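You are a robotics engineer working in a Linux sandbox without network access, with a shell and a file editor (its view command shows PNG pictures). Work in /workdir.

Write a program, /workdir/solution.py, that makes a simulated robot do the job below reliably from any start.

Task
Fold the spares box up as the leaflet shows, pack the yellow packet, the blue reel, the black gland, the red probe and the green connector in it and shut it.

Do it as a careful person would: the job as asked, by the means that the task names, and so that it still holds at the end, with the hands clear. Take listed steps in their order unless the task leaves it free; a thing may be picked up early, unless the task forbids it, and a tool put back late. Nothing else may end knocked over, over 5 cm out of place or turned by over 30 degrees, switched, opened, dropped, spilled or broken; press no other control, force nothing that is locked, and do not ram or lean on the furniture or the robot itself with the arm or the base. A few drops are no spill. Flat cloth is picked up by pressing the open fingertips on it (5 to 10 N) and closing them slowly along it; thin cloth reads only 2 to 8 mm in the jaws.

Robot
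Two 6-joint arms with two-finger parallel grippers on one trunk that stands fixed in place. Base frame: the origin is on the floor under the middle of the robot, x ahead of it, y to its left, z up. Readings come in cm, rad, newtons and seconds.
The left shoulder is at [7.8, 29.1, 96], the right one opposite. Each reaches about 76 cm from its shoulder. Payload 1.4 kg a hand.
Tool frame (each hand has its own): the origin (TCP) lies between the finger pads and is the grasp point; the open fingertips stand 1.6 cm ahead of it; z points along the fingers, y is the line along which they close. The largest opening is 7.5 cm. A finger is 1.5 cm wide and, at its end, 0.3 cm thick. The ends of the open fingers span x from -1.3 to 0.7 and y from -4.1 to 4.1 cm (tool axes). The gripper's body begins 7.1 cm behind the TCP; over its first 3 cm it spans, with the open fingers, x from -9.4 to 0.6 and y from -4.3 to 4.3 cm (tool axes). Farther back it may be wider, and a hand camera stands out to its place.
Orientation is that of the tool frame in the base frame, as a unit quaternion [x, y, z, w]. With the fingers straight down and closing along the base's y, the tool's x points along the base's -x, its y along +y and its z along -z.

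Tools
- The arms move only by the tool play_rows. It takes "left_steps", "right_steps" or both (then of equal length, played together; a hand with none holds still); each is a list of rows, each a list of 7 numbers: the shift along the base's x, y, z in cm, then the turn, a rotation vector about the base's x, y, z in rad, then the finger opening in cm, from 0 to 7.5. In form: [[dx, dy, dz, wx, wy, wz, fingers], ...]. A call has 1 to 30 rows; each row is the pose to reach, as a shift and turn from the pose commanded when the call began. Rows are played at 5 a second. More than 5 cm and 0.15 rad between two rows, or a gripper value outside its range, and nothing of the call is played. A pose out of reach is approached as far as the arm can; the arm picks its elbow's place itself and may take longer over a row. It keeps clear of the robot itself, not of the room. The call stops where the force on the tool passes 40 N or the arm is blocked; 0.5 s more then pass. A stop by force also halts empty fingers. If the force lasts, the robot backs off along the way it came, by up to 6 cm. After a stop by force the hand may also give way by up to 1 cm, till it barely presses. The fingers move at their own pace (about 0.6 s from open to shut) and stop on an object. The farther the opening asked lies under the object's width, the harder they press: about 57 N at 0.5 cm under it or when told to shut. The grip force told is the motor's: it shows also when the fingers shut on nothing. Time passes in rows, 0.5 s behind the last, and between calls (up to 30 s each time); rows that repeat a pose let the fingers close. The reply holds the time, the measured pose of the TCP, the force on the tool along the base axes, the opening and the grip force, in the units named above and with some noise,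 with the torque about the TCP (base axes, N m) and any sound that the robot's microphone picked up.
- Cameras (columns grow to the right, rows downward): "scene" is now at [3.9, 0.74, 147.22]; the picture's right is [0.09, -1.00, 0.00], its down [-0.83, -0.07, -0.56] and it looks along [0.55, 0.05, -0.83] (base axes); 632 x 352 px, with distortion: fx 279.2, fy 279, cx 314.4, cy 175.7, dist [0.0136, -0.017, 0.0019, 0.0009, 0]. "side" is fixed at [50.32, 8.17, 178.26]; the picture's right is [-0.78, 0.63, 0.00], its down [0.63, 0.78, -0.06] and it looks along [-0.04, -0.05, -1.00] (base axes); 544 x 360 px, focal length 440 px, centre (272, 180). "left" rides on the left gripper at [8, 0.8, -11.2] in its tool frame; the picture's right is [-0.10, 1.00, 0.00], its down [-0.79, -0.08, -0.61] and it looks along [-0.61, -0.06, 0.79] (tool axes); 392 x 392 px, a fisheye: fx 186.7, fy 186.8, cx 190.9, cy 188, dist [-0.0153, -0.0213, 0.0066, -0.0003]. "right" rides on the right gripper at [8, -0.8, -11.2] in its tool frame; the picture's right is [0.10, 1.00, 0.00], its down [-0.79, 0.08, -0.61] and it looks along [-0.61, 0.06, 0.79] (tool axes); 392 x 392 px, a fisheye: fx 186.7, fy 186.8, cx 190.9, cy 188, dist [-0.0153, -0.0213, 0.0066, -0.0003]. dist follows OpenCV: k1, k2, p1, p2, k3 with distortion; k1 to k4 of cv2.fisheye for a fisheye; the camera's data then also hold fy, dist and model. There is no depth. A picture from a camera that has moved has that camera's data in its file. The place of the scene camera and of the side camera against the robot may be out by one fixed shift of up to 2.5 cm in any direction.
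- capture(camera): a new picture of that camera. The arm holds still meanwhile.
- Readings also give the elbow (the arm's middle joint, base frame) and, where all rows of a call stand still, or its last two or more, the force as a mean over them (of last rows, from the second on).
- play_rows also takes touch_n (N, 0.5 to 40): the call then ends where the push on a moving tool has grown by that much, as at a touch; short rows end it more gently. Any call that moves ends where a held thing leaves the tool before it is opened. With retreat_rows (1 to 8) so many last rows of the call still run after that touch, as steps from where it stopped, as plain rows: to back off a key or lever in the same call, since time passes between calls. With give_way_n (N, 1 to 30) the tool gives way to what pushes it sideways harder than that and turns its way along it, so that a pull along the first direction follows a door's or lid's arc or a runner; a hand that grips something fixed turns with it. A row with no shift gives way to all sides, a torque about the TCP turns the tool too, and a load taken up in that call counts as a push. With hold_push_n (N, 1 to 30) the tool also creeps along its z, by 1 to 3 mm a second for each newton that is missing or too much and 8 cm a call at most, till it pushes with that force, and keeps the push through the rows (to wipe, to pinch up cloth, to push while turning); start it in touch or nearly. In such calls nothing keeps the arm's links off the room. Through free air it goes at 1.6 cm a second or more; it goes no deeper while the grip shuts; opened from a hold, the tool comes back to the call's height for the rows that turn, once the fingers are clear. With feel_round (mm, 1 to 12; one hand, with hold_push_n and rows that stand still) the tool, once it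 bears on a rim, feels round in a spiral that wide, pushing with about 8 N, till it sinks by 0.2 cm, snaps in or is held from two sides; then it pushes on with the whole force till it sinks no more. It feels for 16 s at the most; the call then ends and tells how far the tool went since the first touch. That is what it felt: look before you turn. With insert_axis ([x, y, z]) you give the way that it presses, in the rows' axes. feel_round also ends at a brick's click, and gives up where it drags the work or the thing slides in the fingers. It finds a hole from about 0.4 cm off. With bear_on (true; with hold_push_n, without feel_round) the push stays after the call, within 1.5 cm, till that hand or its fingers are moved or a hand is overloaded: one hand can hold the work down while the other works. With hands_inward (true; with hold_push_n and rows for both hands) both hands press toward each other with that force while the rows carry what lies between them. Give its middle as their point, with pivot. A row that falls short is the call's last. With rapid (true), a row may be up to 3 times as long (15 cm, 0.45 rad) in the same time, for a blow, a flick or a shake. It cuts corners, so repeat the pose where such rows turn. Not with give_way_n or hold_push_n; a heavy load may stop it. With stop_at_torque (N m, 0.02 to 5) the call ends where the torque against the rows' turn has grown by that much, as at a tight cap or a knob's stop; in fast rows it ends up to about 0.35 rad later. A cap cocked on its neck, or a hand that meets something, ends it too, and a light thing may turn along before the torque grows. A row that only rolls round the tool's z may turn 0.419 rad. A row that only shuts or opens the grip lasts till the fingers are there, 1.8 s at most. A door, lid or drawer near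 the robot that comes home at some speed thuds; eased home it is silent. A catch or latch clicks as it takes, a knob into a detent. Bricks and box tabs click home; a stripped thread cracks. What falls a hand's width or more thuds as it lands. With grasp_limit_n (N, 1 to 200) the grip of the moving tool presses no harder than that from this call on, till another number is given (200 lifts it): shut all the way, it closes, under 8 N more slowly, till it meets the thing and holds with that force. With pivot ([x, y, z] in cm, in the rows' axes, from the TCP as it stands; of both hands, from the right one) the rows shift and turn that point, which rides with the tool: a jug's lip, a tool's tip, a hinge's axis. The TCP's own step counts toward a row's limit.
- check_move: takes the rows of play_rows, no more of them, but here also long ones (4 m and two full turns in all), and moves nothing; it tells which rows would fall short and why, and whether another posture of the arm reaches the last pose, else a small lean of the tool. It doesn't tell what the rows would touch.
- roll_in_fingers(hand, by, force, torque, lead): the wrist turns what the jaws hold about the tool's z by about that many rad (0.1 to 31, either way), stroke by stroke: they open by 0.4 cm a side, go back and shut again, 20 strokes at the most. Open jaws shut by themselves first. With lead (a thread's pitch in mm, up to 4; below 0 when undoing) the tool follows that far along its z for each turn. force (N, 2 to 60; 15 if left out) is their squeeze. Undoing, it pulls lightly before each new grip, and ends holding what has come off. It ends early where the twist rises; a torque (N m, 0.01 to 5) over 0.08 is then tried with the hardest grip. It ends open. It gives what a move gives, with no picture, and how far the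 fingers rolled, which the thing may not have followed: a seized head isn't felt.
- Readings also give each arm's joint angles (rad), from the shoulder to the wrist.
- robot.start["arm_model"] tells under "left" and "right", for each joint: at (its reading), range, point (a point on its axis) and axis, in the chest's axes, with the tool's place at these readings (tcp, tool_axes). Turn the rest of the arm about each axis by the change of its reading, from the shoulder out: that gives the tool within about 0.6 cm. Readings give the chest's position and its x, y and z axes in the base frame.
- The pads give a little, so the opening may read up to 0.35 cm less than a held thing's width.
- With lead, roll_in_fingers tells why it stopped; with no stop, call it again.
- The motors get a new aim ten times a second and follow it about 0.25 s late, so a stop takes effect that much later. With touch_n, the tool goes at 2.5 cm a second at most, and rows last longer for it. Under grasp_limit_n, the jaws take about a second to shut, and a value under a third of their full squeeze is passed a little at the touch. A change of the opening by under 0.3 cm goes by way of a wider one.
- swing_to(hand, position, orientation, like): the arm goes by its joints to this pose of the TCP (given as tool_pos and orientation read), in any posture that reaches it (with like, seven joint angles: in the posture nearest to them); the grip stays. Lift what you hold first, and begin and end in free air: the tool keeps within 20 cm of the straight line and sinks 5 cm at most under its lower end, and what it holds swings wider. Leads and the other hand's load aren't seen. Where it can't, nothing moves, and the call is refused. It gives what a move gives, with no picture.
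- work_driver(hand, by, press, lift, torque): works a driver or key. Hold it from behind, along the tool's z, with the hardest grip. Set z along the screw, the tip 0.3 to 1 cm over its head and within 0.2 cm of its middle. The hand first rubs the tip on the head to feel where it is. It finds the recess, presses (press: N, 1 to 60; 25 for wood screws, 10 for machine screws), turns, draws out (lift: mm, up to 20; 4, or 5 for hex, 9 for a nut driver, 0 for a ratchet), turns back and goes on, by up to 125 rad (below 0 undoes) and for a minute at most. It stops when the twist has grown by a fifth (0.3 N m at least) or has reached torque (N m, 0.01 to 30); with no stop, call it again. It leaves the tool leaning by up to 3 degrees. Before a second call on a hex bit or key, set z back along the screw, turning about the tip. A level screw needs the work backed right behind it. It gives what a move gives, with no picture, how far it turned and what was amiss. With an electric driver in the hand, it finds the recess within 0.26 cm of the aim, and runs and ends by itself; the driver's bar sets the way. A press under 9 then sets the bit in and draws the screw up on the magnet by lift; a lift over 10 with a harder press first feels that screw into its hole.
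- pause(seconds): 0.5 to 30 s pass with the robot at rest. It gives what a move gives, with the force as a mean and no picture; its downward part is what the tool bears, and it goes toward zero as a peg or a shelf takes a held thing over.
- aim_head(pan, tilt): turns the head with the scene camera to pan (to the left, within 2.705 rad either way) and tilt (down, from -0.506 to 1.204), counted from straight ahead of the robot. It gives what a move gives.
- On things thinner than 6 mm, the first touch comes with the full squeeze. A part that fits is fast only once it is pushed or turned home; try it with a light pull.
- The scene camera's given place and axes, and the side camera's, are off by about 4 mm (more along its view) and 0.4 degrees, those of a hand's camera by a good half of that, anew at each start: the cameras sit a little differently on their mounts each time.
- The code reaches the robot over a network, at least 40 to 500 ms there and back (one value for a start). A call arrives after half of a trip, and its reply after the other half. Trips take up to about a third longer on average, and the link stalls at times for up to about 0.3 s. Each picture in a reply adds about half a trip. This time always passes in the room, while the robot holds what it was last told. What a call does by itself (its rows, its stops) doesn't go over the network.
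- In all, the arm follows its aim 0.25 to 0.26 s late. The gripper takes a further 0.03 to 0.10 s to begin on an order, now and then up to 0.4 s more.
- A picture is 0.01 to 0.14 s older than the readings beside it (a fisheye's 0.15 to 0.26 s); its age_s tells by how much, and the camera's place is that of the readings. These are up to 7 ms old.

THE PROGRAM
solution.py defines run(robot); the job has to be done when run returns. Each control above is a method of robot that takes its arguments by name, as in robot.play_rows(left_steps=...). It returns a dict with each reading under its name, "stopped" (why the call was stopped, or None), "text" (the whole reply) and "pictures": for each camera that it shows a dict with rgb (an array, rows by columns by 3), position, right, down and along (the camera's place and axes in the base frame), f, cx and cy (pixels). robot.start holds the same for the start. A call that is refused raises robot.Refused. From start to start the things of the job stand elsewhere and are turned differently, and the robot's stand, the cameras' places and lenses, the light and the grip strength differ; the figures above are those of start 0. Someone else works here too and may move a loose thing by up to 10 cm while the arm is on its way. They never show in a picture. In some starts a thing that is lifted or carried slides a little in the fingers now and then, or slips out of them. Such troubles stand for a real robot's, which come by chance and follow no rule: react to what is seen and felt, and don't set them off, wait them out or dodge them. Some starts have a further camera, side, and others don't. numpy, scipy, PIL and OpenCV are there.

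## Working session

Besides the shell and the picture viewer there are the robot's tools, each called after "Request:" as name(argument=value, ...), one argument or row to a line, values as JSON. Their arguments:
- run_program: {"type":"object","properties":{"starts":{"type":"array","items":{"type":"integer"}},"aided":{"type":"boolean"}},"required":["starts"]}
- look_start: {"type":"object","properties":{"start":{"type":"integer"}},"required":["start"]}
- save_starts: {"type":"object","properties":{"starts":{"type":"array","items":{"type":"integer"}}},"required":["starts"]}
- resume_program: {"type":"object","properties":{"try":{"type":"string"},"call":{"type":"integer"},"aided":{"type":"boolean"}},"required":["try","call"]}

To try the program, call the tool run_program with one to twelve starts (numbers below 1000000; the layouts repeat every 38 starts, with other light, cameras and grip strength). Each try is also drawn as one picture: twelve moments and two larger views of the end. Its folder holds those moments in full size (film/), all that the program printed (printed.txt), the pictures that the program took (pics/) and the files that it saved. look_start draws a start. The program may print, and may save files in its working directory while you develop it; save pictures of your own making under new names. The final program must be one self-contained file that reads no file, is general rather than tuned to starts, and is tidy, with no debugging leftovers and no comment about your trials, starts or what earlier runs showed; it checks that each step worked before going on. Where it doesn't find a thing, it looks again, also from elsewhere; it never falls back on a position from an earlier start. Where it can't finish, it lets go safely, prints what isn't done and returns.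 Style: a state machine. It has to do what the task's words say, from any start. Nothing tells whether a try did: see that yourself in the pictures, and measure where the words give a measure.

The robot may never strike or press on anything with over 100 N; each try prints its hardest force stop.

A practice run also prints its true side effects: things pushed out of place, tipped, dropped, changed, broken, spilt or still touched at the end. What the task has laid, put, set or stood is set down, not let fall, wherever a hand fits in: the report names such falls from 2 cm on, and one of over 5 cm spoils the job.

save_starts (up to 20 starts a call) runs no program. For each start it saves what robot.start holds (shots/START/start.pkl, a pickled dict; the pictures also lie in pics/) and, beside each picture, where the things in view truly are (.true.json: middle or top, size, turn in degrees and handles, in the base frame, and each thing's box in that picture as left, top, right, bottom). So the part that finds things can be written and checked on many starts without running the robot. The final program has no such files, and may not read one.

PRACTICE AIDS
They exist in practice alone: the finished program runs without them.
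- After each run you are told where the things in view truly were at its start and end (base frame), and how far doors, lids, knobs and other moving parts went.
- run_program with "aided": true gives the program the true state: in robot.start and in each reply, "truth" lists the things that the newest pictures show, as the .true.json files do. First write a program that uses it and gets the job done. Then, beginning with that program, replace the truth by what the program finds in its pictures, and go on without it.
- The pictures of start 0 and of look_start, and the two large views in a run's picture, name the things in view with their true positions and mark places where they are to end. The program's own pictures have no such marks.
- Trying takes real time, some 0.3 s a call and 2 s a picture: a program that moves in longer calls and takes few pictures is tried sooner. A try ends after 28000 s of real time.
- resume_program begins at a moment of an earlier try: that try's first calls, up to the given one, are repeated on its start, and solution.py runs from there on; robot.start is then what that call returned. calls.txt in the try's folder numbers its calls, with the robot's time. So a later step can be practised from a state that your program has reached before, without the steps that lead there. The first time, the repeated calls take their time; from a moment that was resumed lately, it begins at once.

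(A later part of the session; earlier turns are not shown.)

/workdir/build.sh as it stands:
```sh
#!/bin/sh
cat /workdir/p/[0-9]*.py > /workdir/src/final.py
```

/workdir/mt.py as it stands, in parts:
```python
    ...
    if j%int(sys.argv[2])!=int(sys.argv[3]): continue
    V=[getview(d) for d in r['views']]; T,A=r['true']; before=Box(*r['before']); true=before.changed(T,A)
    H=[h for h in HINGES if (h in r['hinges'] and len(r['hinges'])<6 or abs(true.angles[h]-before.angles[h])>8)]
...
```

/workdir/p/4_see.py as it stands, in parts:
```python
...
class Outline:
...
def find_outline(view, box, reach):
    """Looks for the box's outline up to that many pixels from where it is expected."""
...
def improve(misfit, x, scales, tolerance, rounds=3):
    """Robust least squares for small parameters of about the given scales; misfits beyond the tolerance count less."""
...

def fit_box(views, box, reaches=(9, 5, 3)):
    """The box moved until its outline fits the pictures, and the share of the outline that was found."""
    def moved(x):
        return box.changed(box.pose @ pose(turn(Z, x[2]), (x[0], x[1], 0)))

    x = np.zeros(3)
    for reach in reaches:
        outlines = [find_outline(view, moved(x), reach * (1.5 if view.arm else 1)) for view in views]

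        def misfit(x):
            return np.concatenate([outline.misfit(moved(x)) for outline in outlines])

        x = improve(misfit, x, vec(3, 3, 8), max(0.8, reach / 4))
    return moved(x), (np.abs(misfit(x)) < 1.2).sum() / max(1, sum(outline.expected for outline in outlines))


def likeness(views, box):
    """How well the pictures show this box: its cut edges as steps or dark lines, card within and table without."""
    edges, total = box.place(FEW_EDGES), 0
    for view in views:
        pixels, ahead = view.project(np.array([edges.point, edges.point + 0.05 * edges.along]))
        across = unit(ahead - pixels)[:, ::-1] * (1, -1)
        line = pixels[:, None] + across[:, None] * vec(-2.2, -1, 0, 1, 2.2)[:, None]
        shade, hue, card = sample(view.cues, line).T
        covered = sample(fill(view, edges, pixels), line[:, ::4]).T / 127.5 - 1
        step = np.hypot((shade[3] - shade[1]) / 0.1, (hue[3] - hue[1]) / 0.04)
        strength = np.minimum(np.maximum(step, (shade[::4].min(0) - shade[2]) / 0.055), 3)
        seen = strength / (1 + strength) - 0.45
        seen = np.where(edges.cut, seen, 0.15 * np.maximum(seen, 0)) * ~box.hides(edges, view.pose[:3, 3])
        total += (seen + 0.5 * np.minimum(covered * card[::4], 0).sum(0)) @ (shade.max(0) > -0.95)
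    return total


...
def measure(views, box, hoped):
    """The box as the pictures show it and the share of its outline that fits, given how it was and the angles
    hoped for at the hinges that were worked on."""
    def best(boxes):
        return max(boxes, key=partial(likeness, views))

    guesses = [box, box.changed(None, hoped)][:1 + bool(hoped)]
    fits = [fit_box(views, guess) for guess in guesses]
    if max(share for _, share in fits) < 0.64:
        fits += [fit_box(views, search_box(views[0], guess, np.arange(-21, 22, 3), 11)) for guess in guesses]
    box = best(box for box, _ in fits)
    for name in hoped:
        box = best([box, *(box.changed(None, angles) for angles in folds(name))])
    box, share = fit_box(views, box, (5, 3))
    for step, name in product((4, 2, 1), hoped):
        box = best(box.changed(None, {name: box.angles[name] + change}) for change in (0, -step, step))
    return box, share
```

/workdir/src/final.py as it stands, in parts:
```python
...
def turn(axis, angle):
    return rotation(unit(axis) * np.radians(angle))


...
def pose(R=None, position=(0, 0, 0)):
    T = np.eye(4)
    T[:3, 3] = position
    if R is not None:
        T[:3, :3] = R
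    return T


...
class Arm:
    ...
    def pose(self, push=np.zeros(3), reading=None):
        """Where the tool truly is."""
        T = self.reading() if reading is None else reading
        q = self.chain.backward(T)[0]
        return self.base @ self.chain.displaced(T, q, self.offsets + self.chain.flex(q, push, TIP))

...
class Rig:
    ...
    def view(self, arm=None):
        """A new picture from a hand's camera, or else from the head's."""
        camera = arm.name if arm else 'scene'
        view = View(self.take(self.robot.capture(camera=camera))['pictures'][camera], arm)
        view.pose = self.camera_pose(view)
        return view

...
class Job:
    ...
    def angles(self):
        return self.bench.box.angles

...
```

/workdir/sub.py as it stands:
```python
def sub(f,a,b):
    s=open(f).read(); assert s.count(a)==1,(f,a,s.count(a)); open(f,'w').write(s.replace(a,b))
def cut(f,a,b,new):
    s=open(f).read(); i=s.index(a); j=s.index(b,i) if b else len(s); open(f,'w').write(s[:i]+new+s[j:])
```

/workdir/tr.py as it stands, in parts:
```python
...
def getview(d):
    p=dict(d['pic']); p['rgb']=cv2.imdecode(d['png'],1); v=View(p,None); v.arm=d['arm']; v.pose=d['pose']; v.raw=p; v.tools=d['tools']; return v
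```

View /workdir/v/a.png

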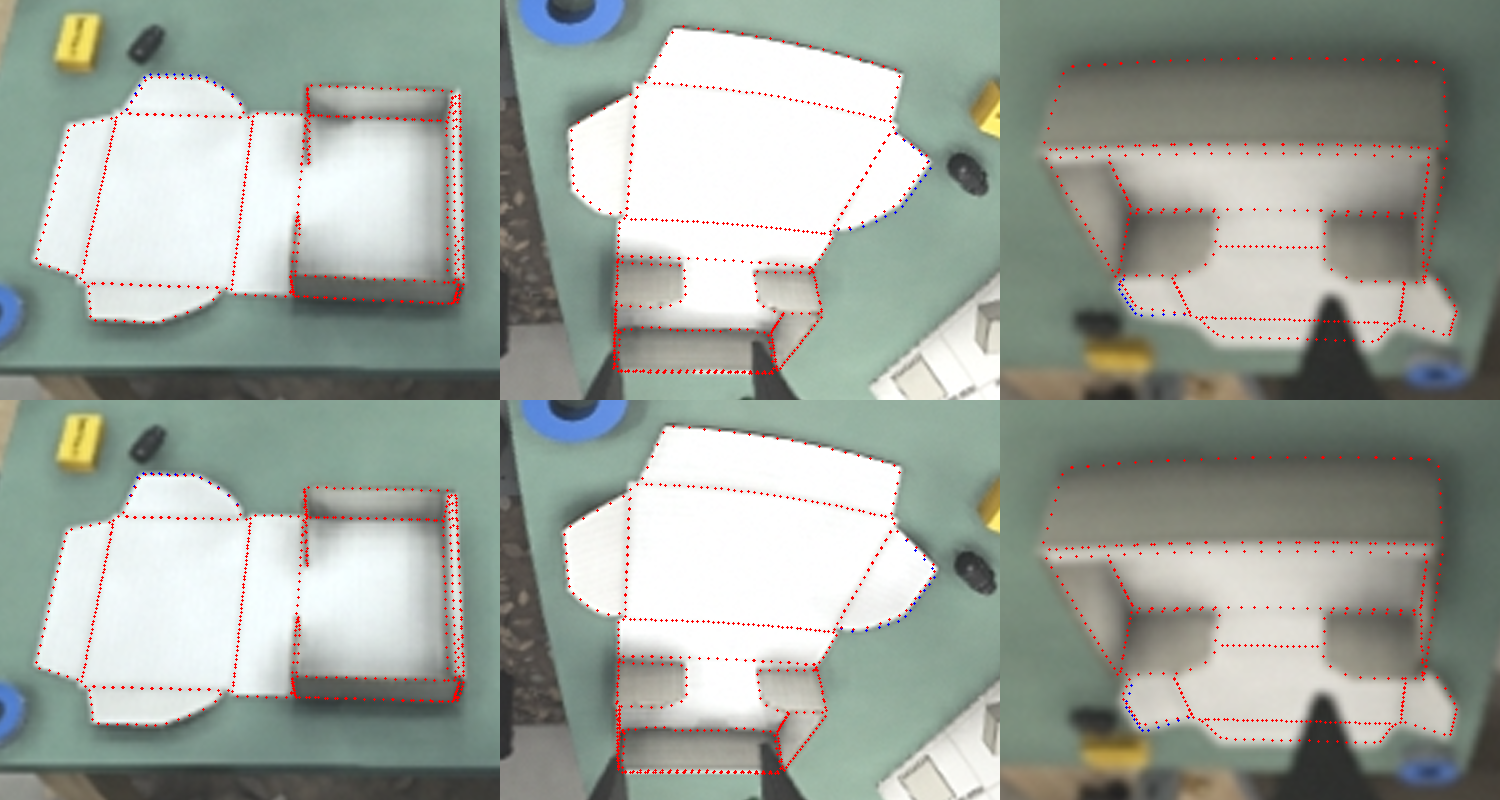

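```bash
cd /workdir && python3 - <<'E'
from sub import *
cut('p/4_see.py','def fit_box','def likeness','''def fit_box(views, box, reaches=(9, 5, 3), hinges=()):
    """The box moved, and these hinges bent, until its outline fits the pictures; and the share of it that was found."""
    def changed(x):
        return box.changed(box.pose @ pose(turn(Z, x[2]), (x[0], x[1], 0)),
                           {name: box.angles[name] + change for name, change in zip(hinges, x[3:])})

    def misfit(x):
        """Each picture may lie a little aside, and its blur may widen the outline."""
        fitted = changed(x)
        return np.concatenate([outline.misfit(fitted) + outline.across @ slack[:2] + slack[2]
                               for outline, slack in zip(outlines, x[3 + len(hinges):].reshape(-1, 3))])

    scales = np.concatenate([(3, 3, 8), [4] * len(hinges), *((0.2 if view.arm else 0.06,) * 2 + (0.3,) for view in views)])
    x = np.zeros(len(scales))
    for reach in reaches:
        outlines = [find_outline(view, changed(x), reach * (1.5 if view.arm else 1)) for view in views]
        x = improve(misfit, x, scales, max(0.8, reach / 4))
    return changed(x), (np.abs(misfit(x)) < 1.2).sum() / max(1, sum(outline.expected for outline in outlines))


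''')
sub('p/4_see.py','''    box, share = fit_box(views, box, (5, 3))
    for step, name in product((4, 2, 1), hoped):
        box = best(box.changed(None, {name: box.angles[name] + change}) for change in (0, -step, step))
    return box, share
''','''    box, _ = fit_box(views, box, (4,))
    for step, name in product((4, 2), hoped):
        box = best(box.changed(None, {name: box.angles[name] + change}) for change in (0, -step, step))
    return fit_box(views, box, (3, 3), list(hoped))
''')
sub('mt.py',"    V=[getview(d)","    if r['id'][0]=='056' and r['id'][1] in (1,15,20) and r['id'][2]>20 or r['id'][0]=='057' and 'lid' in r['hinges']: continue\n    V=[getview(d)")
E
./build.sh; export OMP_NUM_THREADS=1; (python3 mt.py '05[678]*' 2 0 > /tmp/a.txt 2>&1 & python3 mt.py '05[678]*' 2 1 > /tmp/b.txt 2>&1; wait); cat /tmp/a.txt; echo; cat /tmp/b.txt
```

```text
('056', 14, 23)  right front ear -17->0 share 0.68 L 29 vs 32
('057', 1, 27)  wall top 179->192 share 0.73 L 50 vs 57
('057', 15, 34)  left wing 101->109 share 0.86 L 96 vs 92
('057', 33, 18)  wall top 179->193 share 0.78 L 105 vs 129
('057', 33, 28)  back wall 12->2 lid 11->1 share 0.86 L 106 vs -9
('058', 1, 21)  wall top 113->106 share 0.73 L 69 vs 75
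('058', 14, 15)  wall top 179->194 share 0.69 L 107 vs 105
('058', 15, 34)  wall top 179->192 share 0.86 L 123 vs 123
('058', 33, 17)  wall top 179->190 share 0.82 L 121 vs 132
('058', 8, 20)  wall top 179->190 share 0.87 L 120 vs 112
('058', 8, 28)  right wing 101->107 share 0.83 L 102 vs 105
left side 32 0.2+-1.5 out 0; right side 25 1.2+-1.4 out 0; right front ear 25 0.2+-1.9 out 1; right back ear 21 0.3+-2.5 out 0; left back ear 15 0.2+-0.9 out 0; left front ear 17 1.2+-0.9 out 0; wall top 47 -0.1+-1.3 out 7; front wall 12 -0.8+-1.6 out 0; flap 13 -0.6+-1.4 out 0; left wing 12 0.9+-1.4 out 1; right wing 13 -0.3+-2.4 out 1; back wall 8 -1.8+-1.4 out 1; lid 8 -0.3+-0.8 out 1; 
pose [ 0.04 -0.    0.06] [0.08 0.05 0.18] share [0.64 0.71 0.85] 0.9676320584474412 s

('056', 33, 19)  right back ear 93->85 share 0.90 L 151 vs 147
('057', 14, 22)  right wing 97->109 share 0.74 L 107 vs 114
('057', 33, 25)  right wing 101->113 share 0.85 L 103 vs 111
('058', 14, 16)  wall top 179->193 share 0.75 L 107 vs 107
('058', 15, 31)  left back ear 91->83 share 0.89 L 119 vs 121
('058', 15, 33)  wall top 179->189 share 0.85 L 129 vs 112
('058', 33, 14)  right back ear 12->3 share 0.88 L 116 vs 126
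('058', 33, 24)  right wing 101->112 share 0.87 L 103 vs 115
('058', 33, 28)  back wall 33->26 share 0.82 L 86 vs 48
('058', 8, 19)  wall top 179->190 share 0.85 L 117 vs 100
wall top 45 -0.2+-1.4 out 3; left side 33 0.6+-1.7 out 0; right side 23 0.8+-1.8 out 0; left front ear 20 0.9+-0.7 out 0; left back ear 20 -0.1+-2.1 out 1; right front ear 18 -0.5+-2.4 out 0; right back ear 20 -0.2+-2.4 out 2; front wall 9 -0.8+-2.4 out 0; right wing 19 0.4+-1.7 out 3; flap 10 -0.0+-1.6 out 0; left wing 6 1.1+-1.1 out 0; back wall 10 -1.8+-0.8 out 1; lid 10 -0.7+-0.8 out 0; 
pose [ 0.03 -0.    0.07] [0.07 0.05 0.18] share [0.59 0.7  0.84] 0.9898580720832756 s
```

```bash
cd /workdir && wc -l p/* src/devjob.py && cat build.sh
```

```text
  120 p/1_geo.py
  357 p/2_arm.py
  126 p/3_box.py
  223 p/4_see.py
   60 p/5_cal.py
  128 p/6_bench.py
  375 p/7_hands.py
  279 p/8_job.py
  123 src/devjob.py
 1791 total
#!/bin/sh
cat /workdir/p/[0-9]*.py > /workdir/src/final.py
```

```bash
cd /workdir && cat p/1_geo* p/2_arm*
```

```text
"""Folds the spares box as its leaflet shows, packs five parts in it and shuts it.

Lengths are in cm, forces in N and angles in degrees (joints and rotation vectors in rad).
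The box frame has its origin under the middle of the base, X toward the right side and Y toward the lid.
"""
import re
from collections import Counter
from dataclasses import dataclass, field, replace
from enum import Enum
from functools import partial
from itertools import product

import cv2
import numpy as np
from scipy.spatial import cKDTree
from scipy.spatial.distance import cdist
from scipy.spatial.transform import Rotation

TABLE = 72.0
CARD = 0.28


class Stopped(Exception):
    """A move was cut short: the hands have to back off and the step be judged anew."""


class Stuck(Exception):
    """A step cannot be done."""


# ------------------------------------------------------------------ geometry

X, Y, Z = np.eye(3)


def vec(*values):
    return np.array(values, float)


def norm(v):
    return np.linalg.norm(v, axis=-1)


def unit(v):
    return v / (norm(v)[..., None] + 1e-12)


def sind(angle):
    return np.sin(np.radians(angle))


def cosd(angle):
    return np.cos(np.radians(angle))


def bearing(v):
    return np.degrees(np.arctan2(v[1], v[0]))


def wrap(angle):
    return (angle + 180) % 360 - 180


def rotation(vector):
    return cv2.Rodrigues(np.array(vector, float))[0]


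def turn(axis, angle):
    return rotation(unit(axis) * np.radians(angle))


def rotvec(R):
    return Rotation.from_matrix(R).as_rotvec()


def pose(R=None, position=(0, 0, 0)):
    T = np.eye(4)
    T[:3, 3] = position
    if R is not None:
        T[:3, :3] = R
    return T


def table_pose(x, y, yaw):
    return pose(turn(Z, yaw), (x, y, TABLE))


def inverse(T):
    return pose(T[:3, :3].T, -T[:3, :3].T @ T[:3, 3])


def apply(T, points):
    return np.asarray(points, float) @ T[:3, :3].T + T[:3, 3]


def nudge(change):
    """The pose change made of a shift and a rotation vector."""
    return pose(rotation(change[3:6]), change[:3])


def difference(A, B):
    """The shift and the rotation vector from pose A to pose B."""
    return np.r_[B[:3, 3] - A[:3, 3], rotvec(B[:3, :3] @ A[:3, :3].T)]


def blend(A, B, share):
    change = difference(A, B) * share
    return pose(rotation(change[3:]) @ A[:3, :3], A[:3, 3] + change[:3])


def tool_axes(along, closing):
    """The orientation with the fingers pointing along one direction and closing along the other."""
    z = unit(along)
    y = unit(closing - z * (closing @ z))
    return np.array([np.cross(y, z), y, z]).T


def facing(azimuth, tilt=0, lean=0):
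    """Fingers down, camera behind them as seen along the azimuth; tilt lifts them forward, lean sideways."""
    return turn(Z, azimuth) @ turn(Y, -tilt) @ turn(X, lean) @ np.diag([-1.0, 1.0, -1.0])


# ------------------------------------------------------------------ arms

JOINT_LOW = vec(-2.583, -1.536, 0.035, -1.536, 0.035, -2.059)
JOINT_HIGH = vec(1.2, 2.059, 3.054, 1.536, 3.107, 2.059)
SERVO_STIFFNESS = vec(80, 80, 80, 10, 10, 10)                    # N m per rad
JOINT_FLEX = np.radians([0.15, 0.04, 0.06, 0.48, 0.48, 0.48])    # rad per N m, unseen by the motors
WIDE = 7.5
TIP = vec(0.15, 0, 1.58)


def lattice(xs, ys, zs):
    return np.array(list(product(xs, ys, zs)), float)


# The hand above its fingers, as centres of small balls in the tool frame.
HAND = np.vstack([lattice((-8.4, -6.4, -4.4, -2.4, -0.4), (-3.5, -1.2, 1.2, 3.5), (-8, -10)),
                  lattice((-6.4, -2.4), (-2, 2), (-12, -14.5, -17, -19.5)),
                  lattice((7.5, 9), (-1, 1), (-11, -13)), lattice((0, 2.5, 5), (0,), (-14,)),
                  lattice((-5, -7), (0,), (-5.5,))])
HAND_AND_FINGERS = np.vstack([HAND, lattice((-0.3,), (0,), (1, -1, -3, -5)), lattice((-2.5,), (0,), (-2.5, -5))])


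def finger_section(back):
    """The corners of the shut fingers that far behind their tips, from TIP."""
    half = np.interp(back, (0, 1.58, 3.58, 7.1), (0.3, 0.7, 1.3, 2.3))
    slant = np.interp(back, (0, 1.58, 4.1, 5.8, 7.1), (-0.4, -2, -4, -6, -9.5))
    return lattice((0.7, slant), (half, -half), (TIP[2] - back,)) - TIP


FINGERS = np.vstack([finger_section(back) for back in np.arange(0, 7.1, 0.2)])


@dataclass
class Way:
    """A waypoint: the true tool pose, the opening and the force to exert at a point of the tool."""
    pose: np.ndarray
    gap: float = None
    push: np.ndarray = field(default_factory=lambda: np.zeros(3))
    at: np.ndarray = field(default_factory=TIP.copy)

    @classmethod
    def to(cls, point, R, gap=None, push=(0, 0, 0), at=TIP):
        return cls(pose(R, point - R @ at), gap, np.array(push, float), at)

    def moved(self, shift, gap=None):
        """The same waypoint, shifted and without force."""
        return Way(pose(None, shift) @ self.pose, self.gap if gap is None else gap, at=self.at)

    @property
    def point(self):
        return apply(self.pose, self.at)


class Chain:
    """The kinematics of one arm as its motors see it."""

    def __init__(self, model, side):
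        moving = [0, 1, 3, 4, 5, 6]
        chest = pose(None, (0, 0, 96))
        u, _, vt = np.linalg.svd(np.array(model['tool_axes']).T)
        self.side = side
        self.shoulder = vec(6, 30 * side, 96)
        self.zero = np.array(model['at'])[moving]
        self.points = apply(chest, np.array(model['point'])[moving])
        self.axes = unit(np.array(model['axis'])[moving])
        self.tool = chest @ pose(u @ vt, model['tcp'])

    def forward(self, q):
        """The tool pose and each joint's place and axis."""
        T, points, axes = np.eye(4), [], []
        for point, axis, angle in zip(self.points, self.axes, q - self.zero):
            points.append(apply(T, point))
            axes.append(T[:3, :3] @ axis)
            R = rotation(axis * angle)
            T = T @ pose(R, point - R @ point)
        return T @ self.tool, np.array(points), np.array(axes)

    def backward(self, T):
        """The joint angles for tool poses, how much reach is left over, and where the wrist's two big joints are."""
        x, y, z, p = (T[..., :3, k] for k in range(4))
        wrist = p - 16.63 * z - 4.4 * x - self.shoulder
        azimuth = np.arctan2(wrist[..., 1], wrist[..., 0])
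        c, s = np.cos(azimuth), np.sin(azimuth)
        pitch = np.arctan2(-z[..., 2], z[..., 0] * c + z[..., 1] * s)
        pitch = np.where(pitch < -np.pi / 2, pitch + 2 * np.pi, pitch)
        out = np.hypot(wrist[..., 0], wrist[..., 1]) - 2 - 7.4 * np.cos(pitch)
        up = wrist[..., 2] + 7.4 * np.sin(pitch)
        upper, fore, span = 26.4, 25.22, np.hypot(out, up)
        bend = np.arccos(np.clip((span ** 2 - upper ** 2 - fore ** 2) / (2 * upper * fore), -1, 1))
        shoulder = np.pi / 2 - np.arctan2(up, out) - np.arctan2(fore * np.sin(bend), upper + fore * np.cos(bend))
        elbow = bend + 0.2402
        yaw = np.arcsin(np.clip(z[..., 1] * c - z[..., 0] * s, -1, 1))
        normal = np.stack([np.sin(pitch) * c, np.sin(pitch) * s, np.cos(pitch)], -1)
        roll = np.arctan2((y * normal).sum(-1), -(x * normal).sum(-1))
        q = np.stack([-self.side * azimuth, shoulder, elbow, pitch + np.pi / 2 - shoulder - elbow,
                      np.pi / 2 + self.side * yaw, -self.side * roll], -1)
        from_trunk = np.hypot(np.maximum(0, (out + 2) * c - 9), np.maximum(0, up + 8)) - 4.5
        reach = np.min([upper + fore - span, from_trunk, 15 * np.minimum(q - JOINT_LOW, JOINT_HIGH - q).min(-1)], 0)
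        return q, reach, self.shoulder + np.vstack([wrist, np.stack([(out + 2) * c, (out + 2) * s, up], -1)])

    def torques(self, q, loads):
        """The joint torques in N m from loads given as (link, point, force)."""
        _, points, axes = self.forward(q)
        return sum((axes * np.cross(point - points, force)).sum(1) * (np.arange(6) <= link)
                   for link, point, force in loads) / 100

    def flex(self, q, push, at):
        """How far the links bend under their weight and under a push of the tool."""
        T, points, _ = self.forward(q)
        return JOINT_FLEX * self.torques(q, [(1, points[1:3].mean(0), -14.7 * Z), (2, points[2:4].mean(0), -9.8 * Z),
                                             (3, points[4], -7.8 * Z), (5, apply(T, (-3, 0, -10)), -8.8 * Z),
                                             (5, apply(T, at), -push)])

    def displaced(self, T, q, change):
        return self.forward(q + change)[0] @ inverse(self.forward(q)[0]) @ T


class Arm:
    """One arm, moved in true poses: its calibration, its give and its friction are made up for here."""

    # The likely size of its errors: six joint offsets, the camera's mount, the shoulder's place and tilt.
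    ERRORS = np.r_[np.radians([1, 1, 1, 2.5, 2.5, 2.5]), 0.3, 0.3, 0.4, np.radians([0.3] * 3), [1.5] * 3,
                   np.radians([1, 1])]

    def __init__(self, rig, name, side):
        self.rig, self.name, self.side = rig, name, side
        self.chain = Chain(rig.readings['arm_model'][name], side)
        self.set_errors(np.zeros(len(self.ERRORS)))
        self.trim = np.zeros(6)
        self.command, self.opening = self.reading(), min(WIDE, self.gap)
        self.adrift = True      # the commanded pose is only roughly known
        self.other = None
        self.pressing = None    # the waypoint at which it holds the box down
        self.load = None        # while it carries a part: the waypoint at which it took it

    def set_errors(self, errors):
        shoulder = pose(None, self.chain.shoulder)
        self.offsets, self.mount = errors[:6], nudge(errors[6:12])
        self.base = shoulder @ nudge(np.r_[errors[12:], 0]) @ inverse(shoulder)

    def read(self, what):
        return self.rig.readings[f'{self.name}_{what}']

    @property
    def gap(self):
        return self.read('finger_gap')

    def reading(self):
        return pose(Rotation.from_quat(self.read('orientation')).as_matrix(), self.read('tool_pos'))

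    def pose(self, push=np.zeros(3), reading=None):
        """Where the tool truly is."""
        T = self.reading() if reading is None else reading
        q = self.chain.backward(T)[0]
        return self.base @ self.chain.displaced(T, q, self.offsets + self.chain.flex(q, push, TIP))

    def joints(self, T):
        return self.chain.backward(inverse(self.base) @ T)[0]

    def aim(self, way):
        """The pose to command so that the tool comes to the waypoint and pushes as asked."""
        T, q = inverse(self.base) @ way.pose, self.joints(way.pose)
        load = self.chain.torques(q, [(5, apply(T, way.at), way.push)])
        change = self.trim - self.offsets - self.chain.flex(q, way.push, way.at) + load / SERVO_STIFFNESS
        return self.chain.displaced(T, q, change)

    def margin(self, ways):
        """The least room left by reach, joint ranges, the robot's body, the things around and the other arm."""
        poses = np.array([way.pose for way in ways])
        _, reach, wrist = self.chain.backward(inverse(self.base) @ poses)
        if reach.min() < -1:
            return reach.min()
        pushing = self.chain.backward(np.array([self.aim(way) for way in ways]))[1]
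        hand, whole = (np.vstack([apply(T, points) for T in poses]) for points in (HAND, HAND_AND_FINGERS))
        other = self.other.pose()
        other_hand, other_wrist = apply(other, HAND_AND_FINGERS), self.other.chain.backward(other)[2]
        return min(reach.min(), pushing.min(), self.rig.clearance(hand).min() - 1.5, self.rig.clearance(wrist).min() - 5.5,
                  
                   cdist(whole, other_hand).min() - 2.5, cdist(wrist, other_hand).min() - 6.5,
                   cdist(whole, other_wrist).min() - 6.5)

    def choose(self, plan, options, enough=1.5):
        """The first option whose waypoints leave enough room, or else the one that leaves most."""
        self.trim = np.zeros(6)
        best, most = None, -np.inf
        for option in options:
            margin = self.margin(plan(*option))
            if margin > most:
                best, most = option, margin
            if most >= enough:
                break
        return best, most

    def plan(self, plan, options, enough=1.5):
        return plan(*self.choose(plan, options, enough)[0])

    def go(self, *ways, **options):
        return self.rig.move({self: ways}, **options)

    def grip(self, gap, **options):
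        """Moves only the fingers."""
        return self.rig.move({self: [Way(None, gap)]}, **options)

    def settle(self, way, limit=0.04):
        """Goes to a waypoint and trims away what friction and unforeseen forces leave, by up to that many rad."""
        self.go(way, hold=1)
        for _ in range(4):
            T = self.pose(way.push)
            if norm(apply(T, way.at) - way.point) < 0.15 and norm(difference(T, way.pose)[3:]) < 0.02:
                break
            self.trim = np.clip(self.trim + 0.8 * (self.joints(way.pose) - self.joints(T)), -limit, limit)
            self.go(way, hold=1)

    def press(self, way):
        """Sets the fingertips down at the waypoint and leaves them pushing."""
        self.travel(way.moved(8 * Z))
        self.settle(way.moved(0.8 * Z))
        self.go(way.moved(-0.5 * Z), way, step=0.4, hold=1, grasp_limit_n=200)
        self.pressing = way

    def rise(self, gap=None, shift=(0, 0, 0)):
        self.trim, self.pressing = np.zeros(6), None
        way = Way(self.pose())
        self.go(way.moved(0.8 * Z, gap), way.moved(4 * Z - 4 * way.pose[:3, 2] + shift))

    def resync(self):
        """Makes the commanded pose known again; for free air."""
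        self.command = T = self.reading()
        try:
            self.rig.take(self.rig.robot.swing_to(
                hand=self.name, position=T[:3, 3].tolist(), like=self.read('joint angles'),
                orientation=Rotation.from_matrix(T[:3, :3]).as_quat().tolist()))
            self.adrift = False
        except self.rig.robot.Refused:
            pass

    def aloft(self, T, height):
        """The pose lifted to the height and tilted as far as it takes to stay in reach and keep the wrist clear."""
        position = T[:3, 3] + Z * max(0, height - apply(T, TIP)[2])
        axis = np.cross(position - self.chain.shoulder, Z)
        poses = np.array([pose(turn(axis, angle) @ T[:3, :3], position) for angle in range(0, 42, 3)])
        _, reach, wrist = self.chain.backward(inverse(self.base) @ poses)
        return poses[np.argmax(np.minimum(np.minimum(reach, 1.2), self.rig.clearance(wrist).reshape(2, -1).min(0) - 5))]

    def route(self, way, height):
        """Waypoints up, across by the joints and down to the goal."""
        self.trim = np.zeros(6)
        start, end = self.aloft(self.pose(), height), self.aloft(way.pose, height)
        first, last = self.joints(start), self.joints(end)
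        shares = np.linspace(0, 1, int(np.abs(last - first).max() / 0.25) + 2)[1:-1]
        between = [self.aloft(self.base @ self.chain.forward(first + (last - first) * share)[0], height)
                   for share in shares]
        return [Way(T) for T in (start, *between)] + [Way(end, way.gap), way]

    def travel(self, way, height=None):
        self.rig.travel({self: way}, height)


class Rig:
    """The robot: its readings, its two arms and its cameras."""

    def __init__(self, robot):
        self.robot, self.readings = robot, dict(robot.start)
        self.arms = self.left, self.right = Arm(self, 'left', 1), Arm(self, 'right', -1)
        self.left.other, self.right.other = self.right, self.left
        self.head = np.eye(4)
        self.headroom = TABLE + 12      # fingertips at this height pass over all that is on the table
        self.horizon = [0], [np.inf]    # for each y, the x at which the leaflet stands
        self.shelf = vec(999, 999)      # the near corner of what stands beside the table
        self.clicks = 0

    def clearance(self, points):
        """How far these points keep from the robot's body, the table, the leaflet and the shelf."""
        x, y, z = points.T
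        return np.min([np.maximum(x - 16, z - 89.5), z - TABLE, np.interp(y, *self.horizon) + 0.2 * (z - TABLE) + 1.5 - x,
                       (self.shelf - points[:, :2]).max(1)], 0)

    def take(self, reply):
        self.readings.update(reply)
        self.clicks += reply.get('heard', '').count('click')
        return reply

    def pause(self, seconds):
        self.take(self.robot.pause(seconds=seconds))

    def view(self, arm=None):
        """A new picture from a hand's camera, or else from the head's."""
        camera = arm.name if arm else 'scene'
        view = View(self.take(self.robot.capture(camera=camera))['pictures'][camera], arm)
        view.pose = self.camera_pose(view)
        return view

    def camera_pose(self, view):
        if view.arm is None:
            return view.nominal @ self.head
        return view.arm.pose(reading=view.reading) @ view.arm.mount @ inverse(view.reading) @ view.nominal

    def travel(self, goals, height=None):
        routes = {}
        for arm, way in goals.items():
            routes[arm] = arm.route(way, height or self.headroom)
            if arm.adrift:
                arm.go(routes[arm][0], hold=1)
                arm.resync()
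        self.move(routes, step=4)

    @staticmethod
    def rows(paths, step, ramp):
        """Cuts paths into rows short enough to be played: the waypoint's number and each arm's pose and opening."""
        rows, now = [], {arm: (arm.command, arm.opening) for arm in paths}
        for number in range(max(len(path) for path in paths.values())):
            goal, count = {}, 1
            for arm, path in paths.items():
                way, (T, gap) = path[min(number, len(path) - 1)], now[arm]
                goal[arm] = (T if way.pose is None else arm.aim(way), gap if way.gap is None else way.gap)
                change = difference(T, goal[arm][0])
                count = max(count, norm(change[:3]) / step, norm(change[3:]) / 0.135,
                            ramp * abs(goal[arm][1] - gap) / 0.9)
            for share in np.linspace(0, 1, int(np.ceil(count)) + 1)[1:]:
                row = {}
                for arm in paths:
                    gap = now[arm][1] + (goal[arm][1] - now[arm][1]) * (share if ramp else 1)
                    last = rows[-1][1][arm][1] if rows else arm.opening
                    # A very small change of the opening would go by way of a wider one.
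                    row[arm] = (blend(now[arm][0], goal[arm][0], share), last if abs(gap - last) < 0.33 else gap)
                rows.append((number, row))
            now = goal
        return rows

    def move(self, paths, step=3.0, hold=0, ramp=False, **options):
        """Plays the arms' paths together. Returns the number of the waypoint at which a held thing
        left the fingers, or None; raises Stopped when a hand ran into something."""
        rows = self.rows(paths, step, ramp)
        rows += rows[-1:] * hold
        for start in range(0, len(rows), 30):
            part = rows[start:start + 30]
            steps = {f'{arm.name}_steps': [[*difference(arm.command, row[arm][0]).tolist(),
                                            float(np.clip(row[arm][1], 0, WIDE))] for _, row in part] for arm in paths}
            reply = self.take(self.robot.play_rows(**steps, **options))
            for arm in paths:
                arm.command, arm.opening = part[-1][1][arm]
                arm.adrift |= any('reach' in key for key in reply)
            if reply['stopped']:
                found = re.search(r'row (\d+)', reply['stopped'])
                number, row = part[min(int(found.group(1)), len(part)) - 1 if found else -1]
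                for arm in self.arms:
                    arm.command, arm.adrift = arm.reading(), True
                    arm.opening = row[arm][1] if arm in row else arm.opening
                if 'left the tool' not in reply['stopped']:
                    raise Stopped(reply['stopped'])
                for arm in self.arms:
                    if arm.pressing and arm not in paths:
                        arm.go(arm.pressing, step=1)
                return number
        return None
```

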